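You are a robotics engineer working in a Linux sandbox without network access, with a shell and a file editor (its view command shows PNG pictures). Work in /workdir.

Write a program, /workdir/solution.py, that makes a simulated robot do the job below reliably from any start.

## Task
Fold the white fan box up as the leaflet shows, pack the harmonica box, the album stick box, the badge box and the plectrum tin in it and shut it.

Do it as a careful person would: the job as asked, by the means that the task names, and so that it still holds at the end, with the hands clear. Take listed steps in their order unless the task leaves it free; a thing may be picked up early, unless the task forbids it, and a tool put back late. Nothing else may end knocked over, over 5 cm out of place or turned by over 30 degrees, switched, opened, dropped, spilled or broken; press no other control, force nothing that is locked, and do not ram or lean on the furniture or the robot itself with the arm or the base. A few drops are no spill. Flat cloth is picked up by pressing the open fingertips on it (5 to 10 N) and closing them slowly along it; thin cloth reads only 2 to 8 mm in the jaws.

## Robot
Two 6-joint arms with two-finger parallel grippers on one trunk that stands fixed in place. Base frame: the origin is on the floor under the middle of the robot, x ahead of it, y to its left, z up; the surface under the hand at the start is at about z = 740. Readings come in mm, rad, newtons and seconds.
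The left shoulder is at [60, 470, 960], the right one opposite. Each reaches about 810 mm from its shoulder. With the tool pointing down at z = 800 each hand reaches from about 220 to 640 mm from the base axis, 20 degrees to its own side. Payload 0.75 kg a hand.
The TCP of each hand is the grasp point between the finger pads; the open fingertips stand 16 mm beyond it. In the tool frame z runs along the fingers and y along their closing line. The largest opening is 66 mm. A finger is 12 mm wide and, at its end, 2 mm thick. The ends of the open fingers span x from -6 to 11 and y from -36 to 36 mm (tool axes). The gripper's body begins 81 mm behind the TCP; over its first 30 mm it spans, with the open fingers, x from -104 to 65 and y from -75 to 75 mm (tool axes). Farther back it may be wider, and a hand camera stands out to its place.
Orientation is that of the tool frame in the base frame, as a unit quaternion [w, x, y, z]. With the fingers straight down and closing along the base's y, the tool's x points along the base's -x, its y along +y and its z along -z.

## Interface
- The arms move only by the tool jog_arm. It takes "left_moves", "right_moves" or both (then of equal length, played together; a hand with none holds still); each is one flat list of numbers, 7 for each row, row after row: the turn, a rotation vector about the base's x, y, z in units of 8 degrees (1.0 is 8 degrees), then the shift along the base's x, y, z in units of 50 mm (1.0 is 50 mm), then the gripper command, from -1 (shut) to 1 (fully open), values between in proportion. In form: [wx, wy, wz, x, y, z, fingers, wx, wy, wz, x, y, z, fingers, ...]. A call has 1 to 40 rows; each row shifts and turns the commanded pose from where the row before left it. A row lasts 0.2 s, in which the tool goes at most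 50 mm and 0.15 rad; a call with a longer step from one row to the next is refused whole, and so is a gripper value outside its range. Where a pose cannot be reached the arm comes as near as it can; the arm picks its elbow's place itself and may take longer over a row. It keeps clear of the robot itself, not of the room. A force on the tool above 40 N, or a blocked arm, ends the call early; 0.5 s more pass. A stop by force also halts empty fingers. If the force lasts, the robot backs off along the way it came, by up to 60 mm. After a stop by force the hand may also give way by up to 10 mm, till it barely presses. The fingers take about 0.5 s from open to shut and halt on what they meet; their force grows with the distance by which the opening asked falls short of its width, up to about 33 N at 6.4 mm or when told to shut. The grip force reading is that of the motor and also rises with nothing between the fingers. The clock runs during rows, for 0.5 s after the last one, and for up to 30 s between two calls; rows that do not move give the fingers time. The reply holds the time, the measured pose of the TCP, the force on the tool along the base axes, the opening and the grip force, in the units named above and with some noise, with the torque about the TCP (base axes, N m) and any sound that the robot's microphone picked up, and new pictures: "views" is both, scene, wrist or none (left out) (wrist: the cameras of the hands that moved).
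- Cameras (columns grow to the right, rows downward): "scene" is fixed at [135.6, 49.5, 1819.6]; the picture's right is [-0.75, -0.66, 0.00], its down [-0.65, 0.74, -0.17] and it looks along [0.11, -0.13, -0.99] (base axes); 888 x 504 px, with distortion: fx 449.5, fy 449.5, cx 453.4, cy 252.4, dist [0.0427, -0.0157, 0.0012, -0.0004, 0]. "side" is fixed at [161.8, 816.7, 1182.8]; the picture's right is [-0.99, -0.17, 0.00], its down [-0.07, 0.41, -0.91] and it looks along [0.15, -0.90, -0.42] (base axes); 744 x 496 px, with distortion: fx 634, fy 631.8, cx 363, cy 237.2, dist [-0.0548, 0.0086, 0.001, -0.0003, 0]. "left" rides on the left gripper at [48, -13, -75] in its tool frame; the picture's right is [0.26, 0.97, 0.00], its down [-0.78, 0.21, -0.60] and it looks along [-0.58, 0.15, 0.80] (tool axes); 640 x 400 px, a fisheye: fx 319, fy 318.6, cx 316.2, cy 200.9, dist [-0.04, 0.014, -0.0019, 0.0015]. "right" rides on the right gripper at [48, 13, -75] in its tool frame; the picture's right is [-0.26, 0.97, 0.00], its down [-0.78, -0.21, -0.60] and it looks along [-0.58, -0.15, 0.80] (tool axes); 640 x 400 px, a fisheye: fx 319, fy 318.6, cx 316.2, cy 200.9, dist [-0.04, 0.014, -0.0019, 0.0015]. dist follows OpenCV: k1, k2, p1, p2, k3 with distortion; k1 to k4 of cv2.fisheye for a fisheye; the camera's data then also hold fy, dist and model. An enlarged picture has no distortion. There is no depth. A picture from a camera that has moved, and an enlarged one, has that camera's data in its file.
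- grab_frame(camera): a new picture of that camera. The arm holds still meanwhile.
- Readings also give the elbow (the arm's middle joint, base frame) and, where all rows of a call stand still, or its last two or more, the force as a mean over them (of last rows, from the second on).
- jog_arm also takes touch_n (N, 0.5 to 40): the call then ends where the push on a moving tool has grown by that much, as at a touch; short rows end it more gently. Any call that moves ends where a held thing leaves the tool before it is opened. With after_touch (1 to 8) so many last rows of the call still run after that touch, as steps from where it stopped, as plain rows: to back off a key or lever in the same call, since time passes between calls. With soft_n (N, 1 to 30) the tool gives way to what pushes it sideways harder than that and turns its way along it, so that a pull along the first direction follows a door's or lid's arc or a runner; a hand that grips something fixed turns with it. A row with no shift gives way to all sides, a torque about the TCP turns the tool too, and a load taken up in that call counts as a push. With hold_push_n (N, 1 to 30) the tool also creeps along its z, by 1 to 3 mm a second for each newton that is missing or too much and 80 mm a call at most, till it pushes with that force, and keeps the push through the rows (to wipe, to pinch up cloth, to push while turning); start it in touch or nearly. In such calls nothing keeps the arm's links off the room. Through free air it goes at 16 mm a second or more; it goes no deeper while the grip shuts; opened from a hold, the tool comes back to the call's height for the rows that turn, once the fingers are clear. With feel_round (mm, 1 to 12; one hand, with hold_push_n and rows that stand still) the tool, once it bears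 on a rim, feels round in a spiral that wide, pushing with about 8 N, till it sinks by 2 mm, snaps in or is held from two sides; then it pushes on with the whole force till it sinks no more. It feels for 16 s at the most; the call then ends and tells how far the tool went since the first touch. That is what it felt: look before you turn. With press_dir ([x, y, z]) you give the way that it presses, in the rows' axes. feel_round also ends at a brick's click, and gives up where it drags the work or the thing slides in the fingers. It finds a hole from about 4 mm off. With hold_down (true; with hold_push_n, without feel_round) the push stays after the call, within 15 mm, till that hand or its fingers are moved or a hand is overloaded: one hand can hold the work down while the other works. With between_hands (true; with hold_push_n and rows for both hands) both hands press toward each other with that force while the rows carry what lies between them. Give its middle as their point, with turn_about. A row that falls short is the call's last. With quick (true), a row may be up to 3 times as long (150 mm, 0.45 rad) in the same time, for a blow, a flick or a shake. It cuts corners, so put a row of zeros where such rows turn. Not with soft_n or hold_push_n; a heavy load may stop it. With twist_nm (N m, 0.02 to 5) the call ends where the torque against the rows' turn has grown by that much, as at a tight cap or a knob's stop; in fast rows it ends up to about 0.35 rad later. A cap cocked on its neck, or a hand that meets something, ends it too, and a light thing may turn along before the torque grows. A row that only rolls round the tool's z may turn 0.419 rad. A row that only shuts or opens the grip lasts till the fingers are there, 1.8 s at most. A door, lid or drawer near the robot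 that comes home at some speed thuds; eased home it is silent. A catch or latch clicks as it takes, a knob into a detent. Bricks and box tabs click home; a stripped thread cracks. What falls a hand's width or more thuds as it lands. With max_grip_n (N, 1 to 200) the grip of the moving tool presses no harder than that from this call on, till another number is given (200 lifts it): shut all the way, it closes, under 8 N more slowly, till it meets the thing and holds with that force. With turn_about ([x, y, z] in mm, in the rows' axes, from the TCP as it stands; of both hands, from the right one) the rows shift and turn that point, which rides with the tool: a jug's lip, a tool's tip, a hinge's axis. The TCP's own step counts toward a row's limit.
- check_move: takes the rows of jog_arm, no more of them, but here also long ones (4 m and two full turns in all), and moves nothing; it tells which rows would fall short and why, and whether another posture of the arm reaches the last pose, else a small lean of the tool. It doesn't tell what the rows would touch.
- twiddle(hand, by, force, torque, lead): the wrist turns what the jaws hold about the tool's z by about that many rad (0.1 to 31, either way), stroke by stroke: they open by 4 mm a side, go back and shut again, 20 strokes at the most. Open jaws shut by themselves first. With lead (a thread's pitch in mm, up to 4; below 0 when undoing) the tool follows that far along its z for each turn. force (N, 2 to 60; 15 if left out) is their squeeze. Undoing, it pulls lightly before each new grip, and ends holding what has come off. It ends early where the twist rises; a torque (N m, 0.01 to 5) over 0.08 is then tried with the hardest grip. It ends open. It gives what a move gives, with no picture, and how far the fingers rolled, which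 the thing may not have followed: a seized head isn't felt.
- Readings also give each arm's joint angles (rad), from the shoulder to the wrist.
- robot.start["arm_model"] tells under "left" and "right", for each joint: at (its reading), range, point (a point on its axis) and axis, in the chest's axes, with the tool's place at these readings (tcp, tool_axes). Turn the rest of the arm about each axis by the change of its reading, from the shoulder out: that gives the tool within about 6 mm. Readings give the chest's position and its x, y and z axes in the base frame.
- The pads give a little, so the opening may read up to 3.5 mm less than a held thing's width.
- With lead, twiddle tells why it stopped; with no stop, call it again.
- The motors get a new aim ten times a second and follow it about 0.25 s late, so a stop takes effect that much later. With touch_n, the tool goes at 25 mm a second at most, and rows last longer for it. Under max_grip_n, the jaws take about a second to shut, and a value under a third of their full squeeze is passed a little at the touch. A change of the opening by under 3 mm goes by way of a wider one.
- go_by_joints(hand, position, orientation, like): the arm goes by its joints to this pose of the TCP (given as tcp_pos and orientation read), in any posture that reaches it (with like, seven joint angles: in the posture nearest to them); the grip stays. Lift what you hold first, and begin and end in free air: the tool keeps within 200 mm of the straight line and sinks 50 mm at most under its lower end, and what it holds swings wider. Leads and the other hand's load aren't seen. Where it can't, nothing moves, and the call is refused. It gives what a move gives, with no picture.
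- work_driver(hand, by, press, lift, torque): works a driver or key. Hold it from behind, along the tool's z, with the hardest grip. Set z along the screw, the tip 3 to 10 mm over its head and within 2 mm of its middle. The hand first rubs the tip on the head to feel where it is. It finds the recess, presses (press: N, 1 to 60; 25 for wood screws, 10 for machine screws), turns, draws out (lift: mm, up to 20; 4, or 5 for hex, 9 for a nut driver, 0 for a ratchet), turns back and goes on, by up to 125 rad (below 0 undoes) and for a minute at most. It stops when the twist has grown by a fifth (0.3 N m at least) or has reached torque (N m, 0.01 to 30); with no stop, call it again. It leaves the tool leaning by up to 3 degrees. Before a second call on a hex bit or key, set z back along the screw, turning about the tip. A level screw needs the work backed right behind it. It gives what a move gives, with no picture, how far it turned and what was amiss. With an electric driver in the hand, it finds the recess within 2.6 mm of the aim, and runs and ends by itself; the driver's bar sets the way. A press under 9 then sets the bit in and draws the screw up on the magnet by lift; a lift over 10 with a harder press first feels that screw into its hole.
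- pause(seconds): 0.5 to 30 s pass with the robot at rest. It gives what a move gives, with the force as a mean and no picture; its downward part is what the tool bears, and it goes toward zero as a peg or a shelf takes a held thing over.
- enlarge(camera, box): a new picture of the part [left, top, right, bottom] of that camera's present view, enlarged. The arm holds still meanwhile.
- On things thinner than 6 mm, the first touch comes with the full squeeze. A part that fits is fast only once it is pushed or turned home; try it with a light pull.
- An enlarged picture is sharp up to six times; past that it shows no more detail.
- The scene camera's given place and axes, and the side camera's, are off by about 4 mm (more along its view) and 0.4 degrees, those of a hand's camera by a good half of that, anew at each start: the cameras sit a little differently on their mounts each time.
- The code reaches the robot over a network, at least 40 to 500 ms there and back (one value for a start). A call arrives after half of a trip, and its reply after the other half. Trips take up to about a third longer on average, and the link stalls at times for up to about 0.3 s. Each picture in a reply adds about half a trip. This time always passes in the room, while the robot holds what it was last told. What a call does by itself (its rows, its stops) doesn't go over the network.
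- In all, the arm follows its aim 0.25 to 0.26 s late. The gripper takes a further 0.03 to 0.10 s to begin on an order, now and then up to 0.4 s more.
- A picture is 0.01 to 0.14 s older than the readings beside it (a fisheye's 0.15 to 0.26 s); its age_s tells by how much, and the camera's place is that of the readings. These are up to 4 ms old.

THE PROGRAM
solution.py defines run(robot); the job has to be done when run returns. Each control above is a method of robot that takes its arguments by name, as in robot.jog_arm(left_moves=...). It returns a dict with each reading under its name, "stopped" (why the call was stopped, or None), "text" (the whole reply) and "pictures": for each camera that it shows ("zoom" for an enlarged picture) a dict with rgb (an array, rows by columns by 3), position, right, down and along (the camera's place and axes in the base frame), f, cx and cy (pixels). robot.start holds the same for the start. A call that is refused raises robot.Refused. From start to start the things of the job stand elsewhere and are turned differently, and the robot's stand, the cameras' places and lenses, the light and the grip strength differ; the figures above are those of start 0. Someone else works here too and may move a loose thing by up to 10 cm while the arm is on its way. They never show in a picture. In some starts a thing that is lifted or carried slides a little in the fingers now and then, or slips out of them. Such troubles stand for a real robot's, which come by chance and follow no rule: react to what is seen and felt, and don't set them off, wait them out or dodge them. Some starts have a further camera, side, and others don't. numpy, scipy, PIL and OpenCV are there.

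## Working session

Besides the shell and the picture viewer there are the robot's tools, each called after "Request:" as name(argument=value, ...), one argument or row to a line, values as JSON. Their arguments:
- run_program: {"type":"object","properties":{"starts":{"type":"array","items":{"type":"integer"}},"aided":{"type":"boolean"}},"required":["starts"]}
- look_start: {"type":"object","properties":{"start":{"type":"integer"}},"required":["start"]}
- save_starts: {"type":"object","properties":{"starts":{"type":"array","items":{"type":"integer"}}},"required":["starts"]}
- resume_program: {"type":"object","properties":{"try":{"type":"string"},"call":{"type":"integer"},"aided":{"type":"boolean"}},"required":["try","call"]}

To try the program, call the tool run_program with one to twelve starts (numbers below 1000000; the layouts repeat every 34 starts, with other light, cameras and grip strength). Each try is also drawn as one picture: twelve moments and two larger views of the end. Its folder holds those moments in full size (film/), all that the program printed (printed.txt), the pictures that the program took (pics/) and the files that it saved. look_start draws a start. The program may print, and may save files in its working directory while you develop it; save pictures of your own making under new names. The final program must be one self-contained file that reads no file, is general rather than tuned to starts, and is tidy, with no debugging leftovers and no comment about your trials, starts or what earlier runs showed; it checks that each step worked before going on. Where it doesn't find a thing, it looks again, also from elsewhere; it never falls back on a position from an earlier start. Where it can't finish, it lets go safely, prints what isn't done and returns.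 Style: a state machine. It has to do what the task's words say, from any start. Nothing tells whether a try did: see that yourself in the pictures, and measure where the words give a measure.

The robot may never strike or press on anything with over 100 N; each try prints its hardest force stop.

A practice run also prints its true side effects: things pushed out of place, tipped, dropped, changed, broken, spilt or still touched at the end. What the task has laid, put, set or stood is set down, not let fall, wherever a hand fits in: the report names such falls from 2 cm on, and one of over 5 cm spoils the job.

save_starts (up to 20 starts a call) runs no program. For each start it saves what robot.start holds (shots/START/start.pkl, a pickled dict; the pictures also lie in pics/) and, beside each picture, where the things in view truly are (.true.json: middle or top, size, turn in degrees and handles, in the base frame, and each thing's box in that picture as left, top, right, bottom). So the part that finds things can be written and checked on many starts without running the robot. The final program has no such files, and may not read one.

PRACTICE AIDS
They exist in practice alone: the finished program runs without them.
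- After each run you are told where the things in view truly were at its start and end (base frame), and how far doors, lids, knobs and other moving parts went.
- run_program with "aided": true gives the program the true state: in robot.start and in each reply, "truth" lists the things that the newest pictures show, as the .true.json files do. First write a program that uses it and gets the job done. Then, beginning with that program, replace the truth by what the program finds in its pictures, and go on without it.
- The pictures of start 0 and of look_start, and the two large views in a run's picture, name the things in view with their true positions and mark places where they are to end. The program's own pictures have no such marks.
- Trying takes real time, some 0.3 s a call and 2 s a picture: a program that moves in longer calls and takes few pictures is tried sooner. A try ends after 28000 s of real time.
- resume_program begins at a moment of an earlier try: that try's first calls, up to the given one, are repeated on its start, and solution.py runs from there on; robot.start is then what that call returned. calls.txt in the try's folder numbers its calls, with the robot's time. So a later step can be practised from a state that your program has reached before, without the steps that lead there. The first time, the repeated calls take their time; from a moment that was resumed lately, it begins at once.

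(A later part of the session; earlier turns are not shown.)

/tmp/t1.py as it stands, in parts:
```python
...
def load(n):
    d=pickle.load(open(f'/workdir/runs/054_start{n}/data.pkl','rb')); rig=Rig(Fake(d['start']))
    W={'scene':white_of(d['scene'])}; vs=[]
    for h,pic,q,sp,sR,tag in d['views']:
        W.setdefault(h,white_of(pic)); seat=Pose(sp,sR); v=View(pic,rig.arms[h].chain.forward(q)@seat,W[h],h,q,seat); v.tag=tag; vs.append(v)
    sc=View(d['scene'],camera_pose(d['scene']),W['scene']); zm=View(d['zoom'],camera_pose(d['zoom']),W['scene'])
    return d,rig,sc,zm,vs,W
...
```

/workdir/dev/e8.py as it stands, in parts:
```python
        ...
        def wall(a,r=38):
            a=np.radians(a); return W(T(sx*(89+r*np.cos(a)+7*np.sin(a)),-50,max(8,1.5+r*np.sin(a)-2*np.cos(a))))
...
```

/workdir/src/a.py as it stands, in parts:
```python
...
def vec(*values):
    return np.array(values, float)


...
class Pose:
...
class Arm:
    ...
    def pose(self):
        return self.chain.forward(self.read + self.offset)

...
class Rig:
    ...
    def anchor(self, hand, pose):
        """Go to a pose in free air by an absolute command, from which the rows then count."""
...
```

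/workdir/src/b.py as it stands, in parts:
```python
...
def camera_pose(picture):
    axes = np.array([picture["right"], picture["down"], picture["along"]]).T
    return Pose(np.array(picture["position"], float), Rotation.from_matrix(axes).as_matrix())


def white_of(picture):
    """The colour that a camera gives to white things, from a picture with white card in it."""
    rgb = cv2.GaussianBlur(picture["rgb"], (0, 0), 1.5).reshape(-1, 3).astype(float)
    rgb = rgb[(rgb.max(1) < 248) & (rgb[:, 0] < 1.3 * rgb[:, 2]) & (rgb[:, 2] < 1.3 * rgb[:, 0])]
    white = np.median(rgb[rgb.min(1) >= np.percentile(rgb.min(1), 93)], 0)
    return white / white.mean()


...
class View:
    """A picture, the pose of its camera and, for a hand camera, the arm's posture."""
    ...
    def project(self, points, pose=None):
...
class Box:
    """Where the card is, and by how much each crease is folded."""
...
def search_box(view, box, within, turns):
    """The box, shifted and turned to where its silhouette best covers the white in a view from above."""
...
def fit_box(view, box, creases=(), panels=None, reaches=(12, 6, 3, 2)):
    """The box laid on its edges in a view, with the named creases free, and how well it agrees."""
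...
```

View /tmp/s.png

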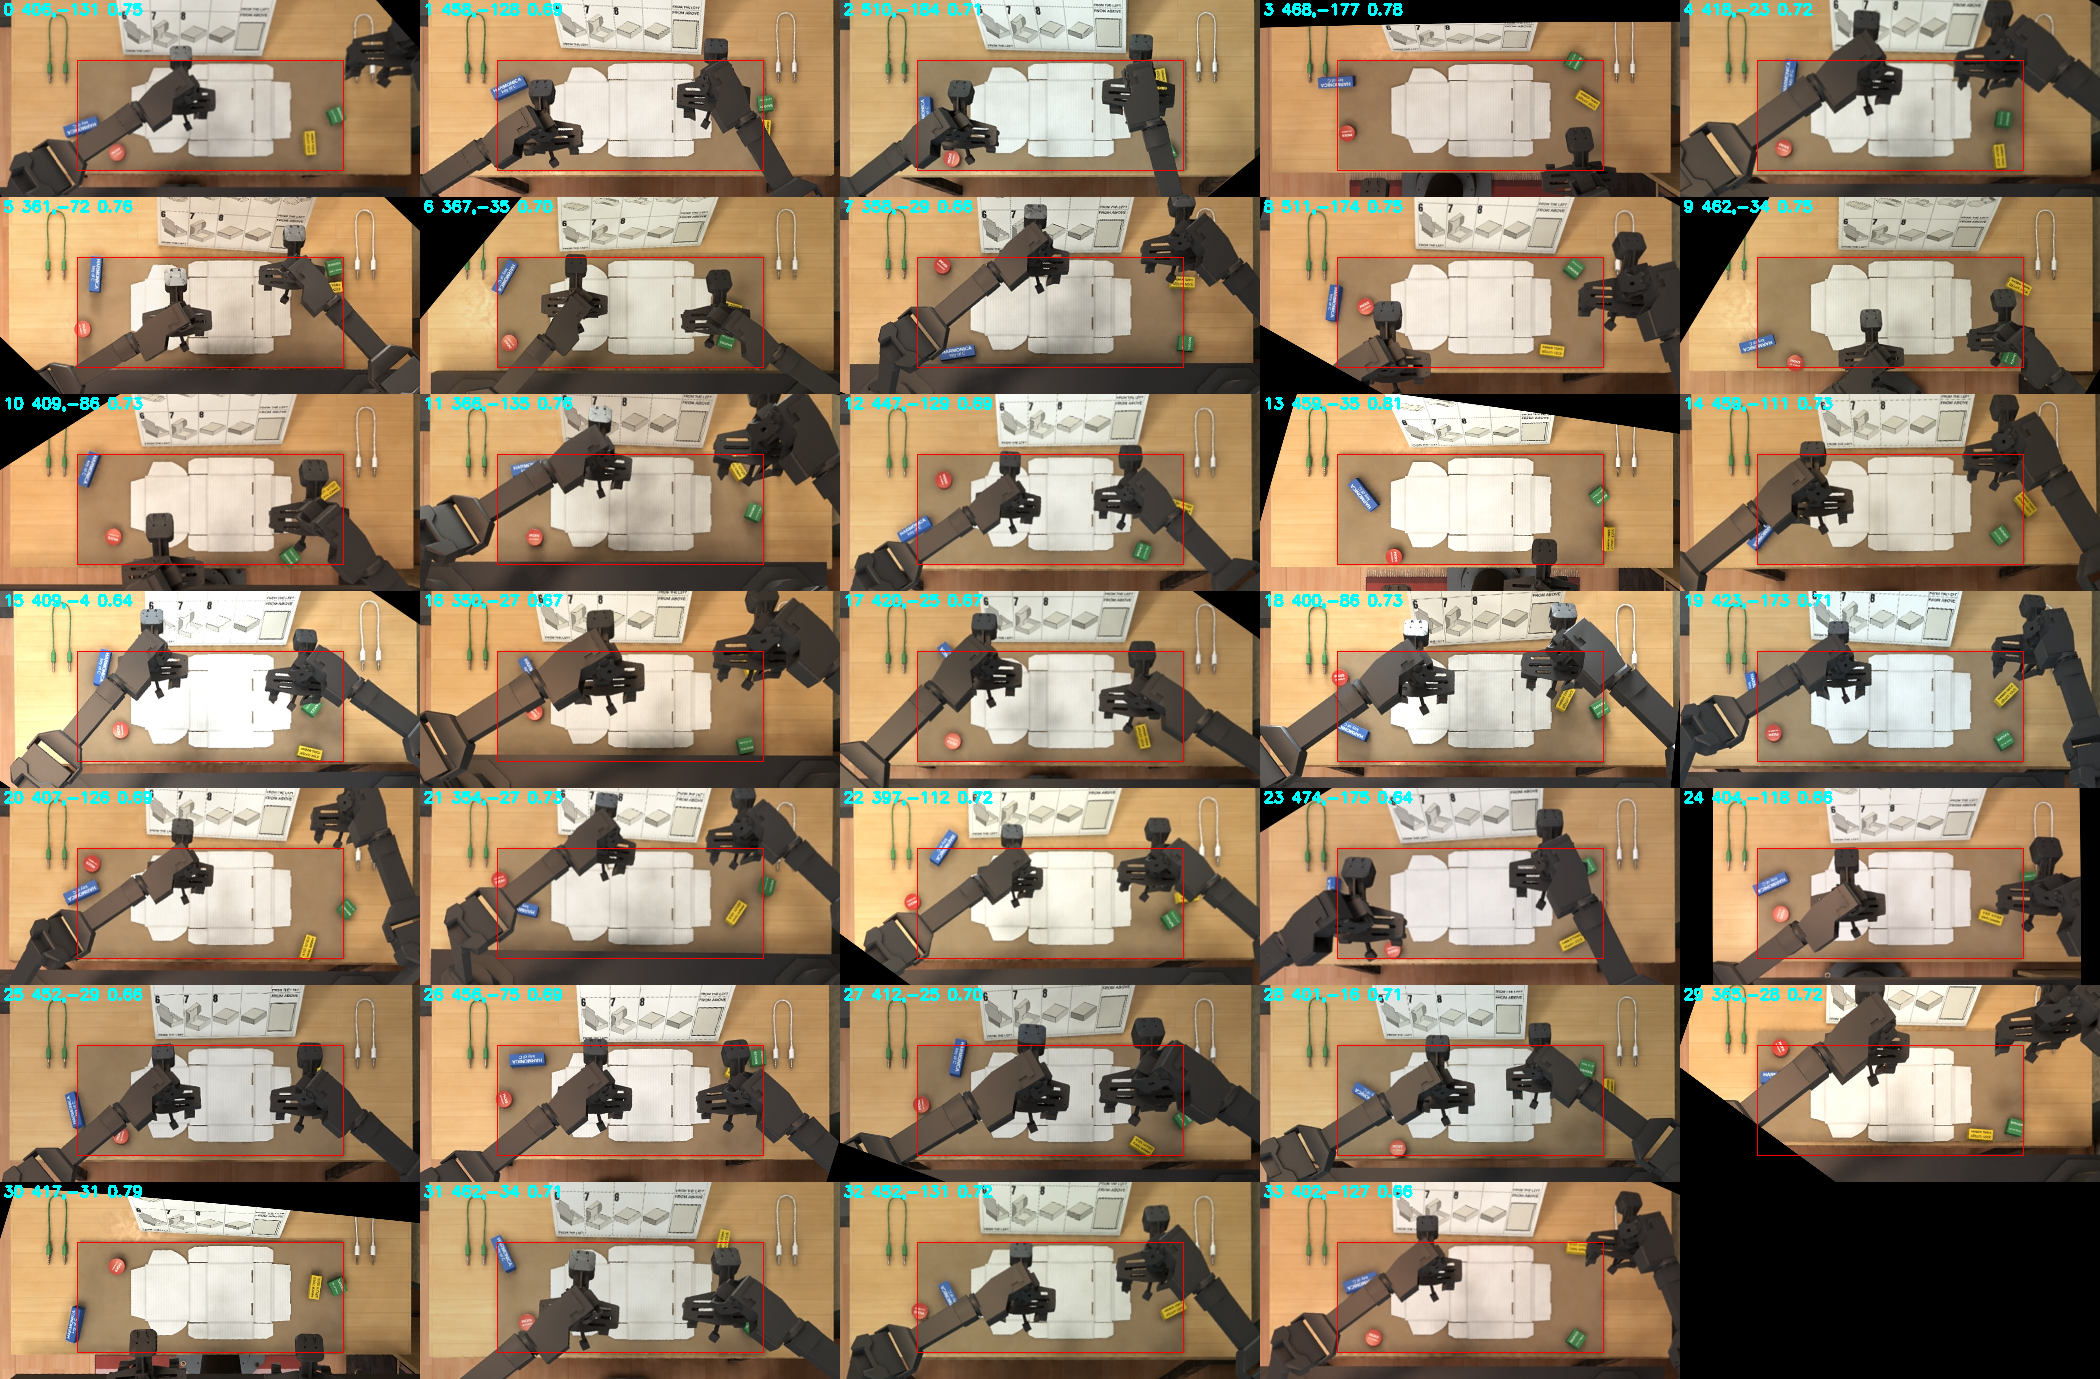

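```bash
cd /workdir
cat > /tmp/t6.py <<'E'
exec(open('/workdir/tools/t1.py').read().split("if __name__")[0])
ims=[]
for i in range(34):
    S=pickle.load(open(f'shots/{i}/start.pkl','rb')); c=S['pictures']['scene']; v=View(c,camera_pose(c),white_of(c))
    b=search_box(v,Box(Pose(vec(440,-90,749),np.eye(3))),240,range(-21,22,3)); b,n,s=fit_box(v,b)
    xs=np.arange(330,-260,-1.)
    g=np.stack(np.meshgrid(xs,np.arange(690,-570,-1.),indexing='ij'),-1); g=np.concatenate([g,g[...,:1]*0],-1)
    uv=v.project(b.pose(g)).astype(np.float32); im=cv2.remap(c['rgb'],uv[...,0],uv[...,1],cv2.INTER_LINEAR)
    r=im[:,250:1020,0].astype(float); d=np.percentile(r[:-6]-r[6:],70,axis=1); x=xs[3:-3]
    far=(x>142)&(x<260); d2=np.percentile(r[6:]-r[:-6],70,axis=1); near=(x<-142)&(x>-250)
    print(i,b.pose.p[:2].round(),x[far][d[far].argmax()],d[far].max().round(),x[near][d2[near].argmax()],d2[near].max().round())
    if i in(29,8,16,25): ims.append(cv2.resize(im,None,fx=.75,fy=.75))
cv2.imwrite('/tmp/s.png',np.vstack([np.hstack(ims[:2]),np.hstack(ims[2:])])[:,:,::-1])
E
python3 /tmp/t6.py | paste - - 
```

```text
0 [ 406. -131.] 166.0 40.0 -182.0 18.0	1 [ 458. -128.] 153.0 22.0 -184.0 43.0
2 [ 510. -184.] 181.0 27.0 -182.0 39.0	3 [ 468. -177.] 154.0 33.0 -178.0 30.0
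4 [418. -23.] 176.0 37.0 -183.0 33.0	5 [361. -72.] 146.0 33.0 -145.0 3.0
6 [367. -35.] 156.0 25.0 -179.0 10.0	7 [358. -29.] 164.0 51.0 -144.0 4.0
8 [ 511. -174.] 152.0 23.0 -185.0 26.0	9 [462. -34.] 172.0 23.0 -182.0 28.0
10 [409. -86.] 178.0 23.0 -184.0 13.0	11 [ 366. -135.] 177.0 23.0 -145.0 3.0
12 [ 447. -129.] 175.0 49.0 -180.0 25.0	13 [459. -35.] 155.0 38.0 -180.0 40.0
14 [ 459. -111.] 171.0 58.0 -180.0 19.0	15 [409.  -4.] 169.0 73.0 -183.0 18.0
16 [350. -27.] 177.0 45.0 -145.0 2.0	17 [420. -25.] 179.0 51.0 -183.0 31.0
18 [400. -86.] 147.0 25.0 -183.0 42.0	19 [ 423. -173.] 152.0 21.0 -184.0 32.0
20 [ 407. -126.] 152.0 27.0 -183.0 27.0	21 [354. -27.] 151.0 25.0 -169.0 1.0
22 [ 397. -112.] 151.0 26.0 -194.0 2.0	23 [ 474. -175.] 186.0 18.0 -183.0 33.0
24 [ 404. -118.] 151.0 30.0 -180.0 17.0	25 [452. -29.] 173.0 39.0 -183.0 28.0
26 [456. -75.] 162.0 75.0 -182.0 31.0	27 [412. -25.] 152.0 19.0 -184.0 39.0
28 [401. -16.] 169.0 50.0 -184.0 32.0	29 [365. -28.] 210.0 37.0 -143.0 28.0
30 [417. -31.] 156.0 42.0 -191.0 36.0	31 [462. -34.] 163.0 44.0 -187.0 21.0
32 [ 452. -131.] 175.0 34.0 -184.0 30.0	33 [ 402. -127.] 152.0 20.0 -183.0 29.0
```

View /tmp/s.png

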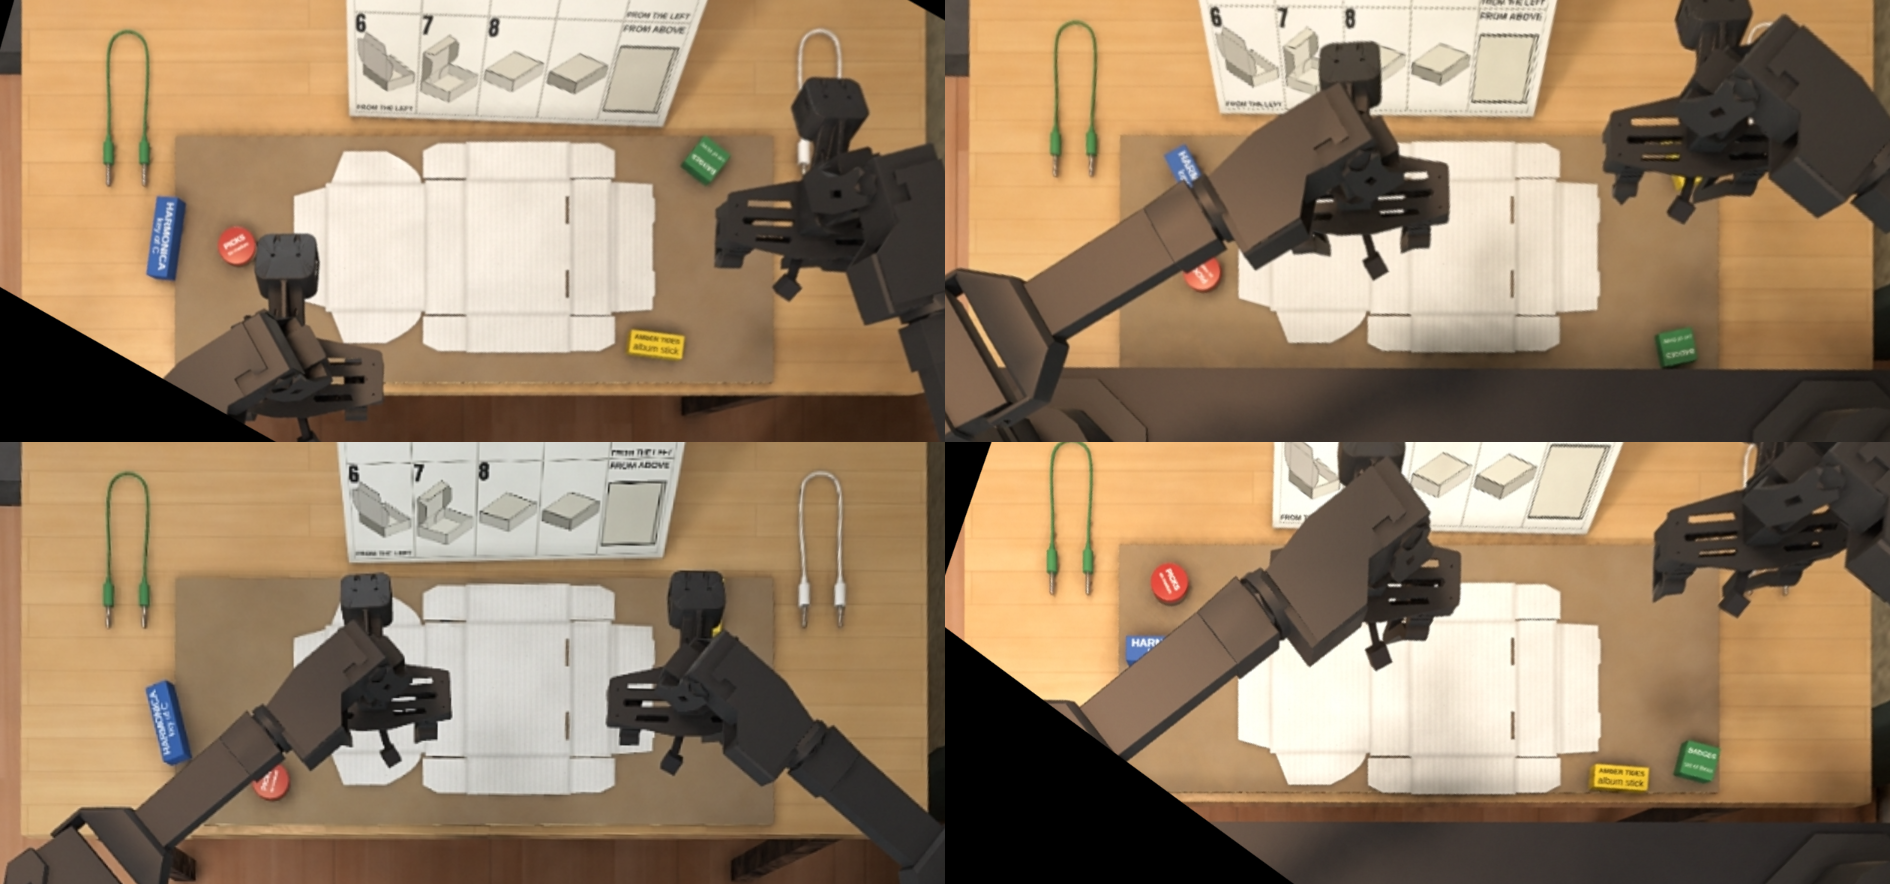

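```bash
cd /workdir
cut -c1-230 runs/044_start0/printed.txt | tail -32; cut -c1-200 runs/045_start0/printed.txt | tail -12; cut -c1-200 runs/043_start0/printed.txt | head -14; grep -h -i "short\|clear of" runs/0[23]*/printed.txt | head -5 | cut -c1-400
```

```text
[87] half r [  3.6 -80.2  36.4] err [ 3.7 -2.2  0.4] F [-2.1 -2.7  2.7] w 49.6 t 149.5
[87] half box [-7. 16.  1.] 0.0 0 {'iw': 3, 'wt': 60, 'fw': 85, 'rbe': 61, 'lbe': 56, 'rs': 65, 'rfe': 109, 'ls': 61, 'lfe': 110}
  IK left [103.   41.   24.8] 3.6 [ 0.8  1.2  0.6  0.4  0.8 -1. ]
  IK left [104.   41.   18.2] 5.3 [ 0.8  1.2  0.6  0.4  0.7 -1. ]
  IK left [104.1  41.   17.7] 5.3 [ 0.8  1.2  0.6  0.4  0.7 -1. ]
  IK left [101.6  41.   17. ] 3.5 [ 0.8  1.2  0.6  0.4  0.7 -1. ]
[90] clamp l [91.7 27.1 11.7] err [5.6 2.2 0.7] F [ 6.7 -5.6 -0.9] w 14.8 t 157.0
[90] clamp box [-2. 24.  1.] -3.0 0 {'iw': 3, 'wt': 63, 'fw': 80, 'rbe': 56, 'lbe': 56, 'rs': 86, 'rfe': 88, 'ls': 64, 'lfe': 101}
[91] unclamp l [76.1 24.9 83.7] err [ 1.9 -0.1 -1.4] F [-0.1 -0.1 -1.5] w 61.7 t 160.2
[91] unclamp box [-2. 24.  1.] -3.0 0 {'iw': 3, 'wt': 63, 'fw': 79, 'rbe': 56, 'lbe': 56, 'rs': 80, 'rfe': 87, 'ls': 64, 'lfe': 101}
[94] clamp l [-91.5  20.5  12.9] err [-5.2 -4.5  1.9] F [-4.2  3.1  1.9] w 14.5 t 167.2
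[94] clamp box [-11.  32.   1.] 2.0 0 {'iw': 4, 'wt': 65, 'fw': 74, 'rbe': 56, 'lbe': 56, 'rs': 77, 'rfe': 85, 'ls': 85, 'lfe': 87}
[96] roll (-75, 32) (-32, 66) r [  3.9 -75.5  35.1] err [ 4.1 -0.4  3.3] F [ 0.1 -1.7  1.5] w 55.2 t 169.0
[96] roll (-75, 32) (-32, 66) box [-10.  33.   1.] 2.0 0 {'iw': 4, 'wt': 71, 'fw': 79, 'rbe': 56, 'lbe': 56, 'rs': 78, 'rfe': 96, 'ls': 85, 'lfe': 88}
[97] roll (-74, 30) (-26, 54) r [  3.5 -71.6  34.2] err [3.7 2.7 4.6] F [-1.2 -0.1  6. ] w 54.4 t 170.8
[97] roll (-74, 30) (-26, 54) box [-10.  33.   1.] 2.0 0 {'iw': 8, 'wt': 80, 'fw': 85, 'rbe': 56, 'lbe': 56, 'rs': 84, 'rfe': 107, 'ls': 86, 'lfe': 90}
[99] roll (-74, 26) (-29, 38) r [  3.6 -70.3  34.7] err [3.8 4.1 9.4] F [-4.  -4.3 15.6] w 47.5 t 172.3
[99] roll (-74, 26) (-29, 38) box [-10.  33.   1.] 2.0 0 {'iw': 17, 'wt': 91, 'fw': 83, 'rbe': 56, 'lbe': 56, 'rs': 91, 'rfe': 99, 'ls': 89, 'lfe': 89}
[100] roll (-74, 24) (-39, 26) r [  4.8 -62.6  41.2] err [ 4.8 11.7 17.9] F [-6.  -2.7 20.9] w 35.7 t 173.5
[100] roll (-74, 24) (-39, 26) box [-9. 31.  1.] 2.0 0 {'iw': 35, 'wt': 80, 'fw': 84, 'rbe': 56, 'lbe': 56, 'rs': 91, 'rfe': 98, 'ls': 89, 'lfe': 89}
[102] roll (-74, 20) (-50, 19) r [  1.1 -71.1  20.9] err [1.2 2.4 1. ] F [-1.6  0.4  4.2] w 22.9 t 174.8
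[102] roll (-74, 20) (-50, 19) box [-9. 20.  1.] 0.0 0 {'iw': 66, 'wt': 92, 'fw': 88, 'rbe': 56, 'lbe': 56, 'rs': 89, 'rfe': 89, 'ls': 89, 'lfe': 89}
[103] roll (-73, 18) (-58, 17) r [  1.1 -70.1  20.7] err [1.2 5.1 2.7] F [-2.2 -1.1  6.4] w 19.4 t 176.3
[103] roll (-73, 18) (-58, 17) box [-9. 20.  1.] 0.0 0 {'iw': 74, 'wt': 88, 'fw': 89, 'rbe': 56, 'lbe': 56, 'rs': 89, 'rfe': 89, 'ls': 89, 'lfe': 89}
[104] roll (-72, 17) (-63, 17) r [  1.6 -69.4  20.6] err [1.6 4.7 3.7] F [1.7 4.4 2.7] w 13.3 t 177.3
[104] roll (-72, 17) (-63, 17) box [-9. 20.  1.] 0.0 0 {'iw': 99, 'wt': 73, 'fw': 89, 'rbe': 56, 'lbe': 56, 'rs': 88, 'rfe': 89, 'ls': 89, 'lfe': 89}
[106] open r [  0.4 -79.5  69.3] err [ 0.4  0.3 -0.6] F [ 1.1 -1.1 -1.9] w 27.6 t 178.9
[106] open box [-9. 20.  1.] 0.0 0 {'iw': 105, 'wt': 70, 'fw': 89, 'rbe': 56, 'lbe': 56, 'rs': 88, 'rfe': 89, 'ls': 89, 'lfe': 89}
[107] unclamp l [-74.8  23.   85.8] err [-0.6 -2.1  1.1] F [ 0.5 -1.7 -2.1] w 61.7 t 182.0
[107] unclamp box [-1. 20.  1.] 1.0 0 {'iw': 52, 'wt': 47, 'fw': 48, 'rbe': 56, 'lbe': 56, 'rs': 74, 'rfe': 74, 'ls': 73, 'lfe': 73}
[106] pinch 7 3 r [  1.9 -73.5  22.2] err [ 2.  -1.2  2.3] F [-0.5 -1.5 -1.7] w 9.5 t 179.2
[106] pinch 7 3 box [-9. 19.  2.] -1.0 1 {'iw': 109, 'fw': 89, 'wt': 69, 'ls': 89, 'rfe': 89, 'lbe': 56, 'lfe': 89, 'rs': 88}
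[108] pinch 4 3 r [  1.9 -72.1  22.7] err [ 2.  -0.4  2.7] F [-0.6 -0.9 -0.3] w 8.4 t 181.2
[108] pinch 4 3 box [-9. 21.  3.] -1.0 1 {'iw': 108, 'fw': 89, 'wt': 71, 'ls': 88, 'rfe': 89, 'lbe': 56, 'lfe': 89, 'rs': 88}
[110] pinch 4 10 r [  1.1 -72.2  20.3] err [ 1.2 -0.5  0.3] F [ 2.1  1.2 14.5] w 8.4 t 183.1
[110] pinch 4 10 box [-9. 21.  2.] -1.0 0 {'iw': 107, 'fw': 89, 'wt': 73, 'ls': 89, 'rfe': 89, 'lbe': 56, 'lfe': 89, 'rs': 88}
[112] pinch 4 18 r [  1.1 -72.2  19.8] err [ 1.1 -0.5 -0.2] F [ 4.   1.6 18.4] w 8.4 t 185.0
[112] pinch 4 18 box [-9. 21.  2.] -1.0 0 {'iw': 103, 'fw': 89, 'wt': 76, 'ls': 89, 'rfe': 89, 'lbe': 56, 'lfe': 89, 'rs': 88}
[114] open r [  1.4 -82.8  66.4] err [ 1.6 -3.  -3.7] F [ 0.6 -0.1 -1.7] w 27.6 t 187.0
[114] open box [-9. 14.  1.] -2.0 0 {'iw': 101, 'fw': 89, 'wt': 77, 'ls': 88, 'rfe': 89, 'lbe': 50, 'lfe': 89, 'rs': 88}
[115] unclamp l [-74.   22.   84.3] err [-1.1 -2.9 -0.1] F [ 0.1 -0.4 -1.9] w 64.5 t 190.2
[115] unclamp box [-6. 15.  1.] -2.0 0 {'iw': 101, 'fw': 89, 'wt': 77, 'ls': 88, 'rfe': 89, 'lbe': 49, 'lfe': 89, 'rs': 88}
[75] edge r [   5.8 -179.9    0.8] err [ 0.2 -1.8  0.1] F [-1.8 -9.9  3.4] w 65.9 t 121.2
[76] primed r [   4.  -183.5    4.4] err [-2.   0.6 -1.6] F [ 2.2  0.6 -1.3] w 64.4 t 123.0
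[76] primed box [-7. 15.  1.] -1.0 0 {'rbe': 61, 'lbe': 56, 'rs': 62, 'ls': 66, 'fw': 1, 'lfe': 64, 'rfe': 66}
[78] edge r [   4.3 -179.4    1.1] err [-1.3 -1.5  0.1] F [-1.1 -9.4  2.2] w 65.3 t 125.9
[79] end up r [   4.5 -174.8   28.8] err [ 0.3 -3.2 -0.5] F [-0.8 -9.9 -0.7] w 65.4 t 128.0
[79] end up box [-7. 15.  1.] 0.0 0 {'rbe': 61, 'lbe': 56, 'rs': 62, 'ls': 66, 'iw': 8, 'wt': 9, 'fw': 7, 'lfe': 64, 'rfe': 66}
[80] bend r [  5.1 -97.1  62.4] err [0.7 0.3 0.5] F [-0.6 -5.7  1.4] w 64.7 t 131.4
[80] bend box [-7. 16.  1.] 0.0 0 {'rbe': 61, 'lbe': 56, 'rs': 62, 'ls': 66, 'iw': 11, 'wt': 94, 'fw': 14, 'lfe': 65, 'rfe': 66}
[81] corner r [   7.1 -119.5    1. ] err [ 2.9 -5.9 -0.3] F [-3.1 -9.   4.4] w 65.2 t 136.1
[81] corner box [-7. 16.  1.] 0.0 0 {'rbe': 61, 'lbe': 56, 'rs': 62, 'ls': 66, 'iw': 1, 'wt': 51, 'fw': 10, 'lfe': 65, 'rfe': 67}
[82] front r [  6.7 -78.6  43. ] err [ 2.4 -5.3 -0.2] F [-3.1 -5.7  1.3] w 64.7 t 138.9
[82] front box [-7. 16.  1.] 0.0 0 {'rbe': 61, 'lbe': 56, 'rs': 62, 'ls': 66, 'wt': 41, 'fw': 83, 'lfe': 93, 'rfe': 93}
[83] free r [   3.7 -183.4   44.8] err [-0.4  0.9 -1.5] F [ 2.8  2.1 -0.9] w 64.5 t 142.1
[83] free box [-7. 16.  1.] 0.0 0 {'rbe': 61, 'lbe': 56, 'rs': 62, 'ls': 61, 'wt': 38, 'fw': 34, 'lfe': 93, 'rfe': 70}
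   18 ["right hand out of reach, approached as far as the arm can: row 3 (row 3: the arm would meet the robot's body; short by 9.0 mm and 0.017 rad)"]
   19 ["right hand out of reach, approached as far as the arm can: row 1 (row 1: the arm would meet the robot's body; short by 13.0 mm and 0.017 rad)"]
   20 ["right hand out of reach, approached as far as the arm can: row 1 (row 1: the arm would meet the robot's body; short by 38.0 mm and 0.052 rad)"]
   49 ["right hand out of reach, approached as far as the arm can: row 3 (row 3: the arm would meet the robot's body; short by 6.0 mm and 0.017 rad)"]
   50 ["right hand out of reach, approached as far as the arm can: row 1 (row 1: the arm would meet the robot's body; short by 17.0 mm and 0.017 rad)"]
```

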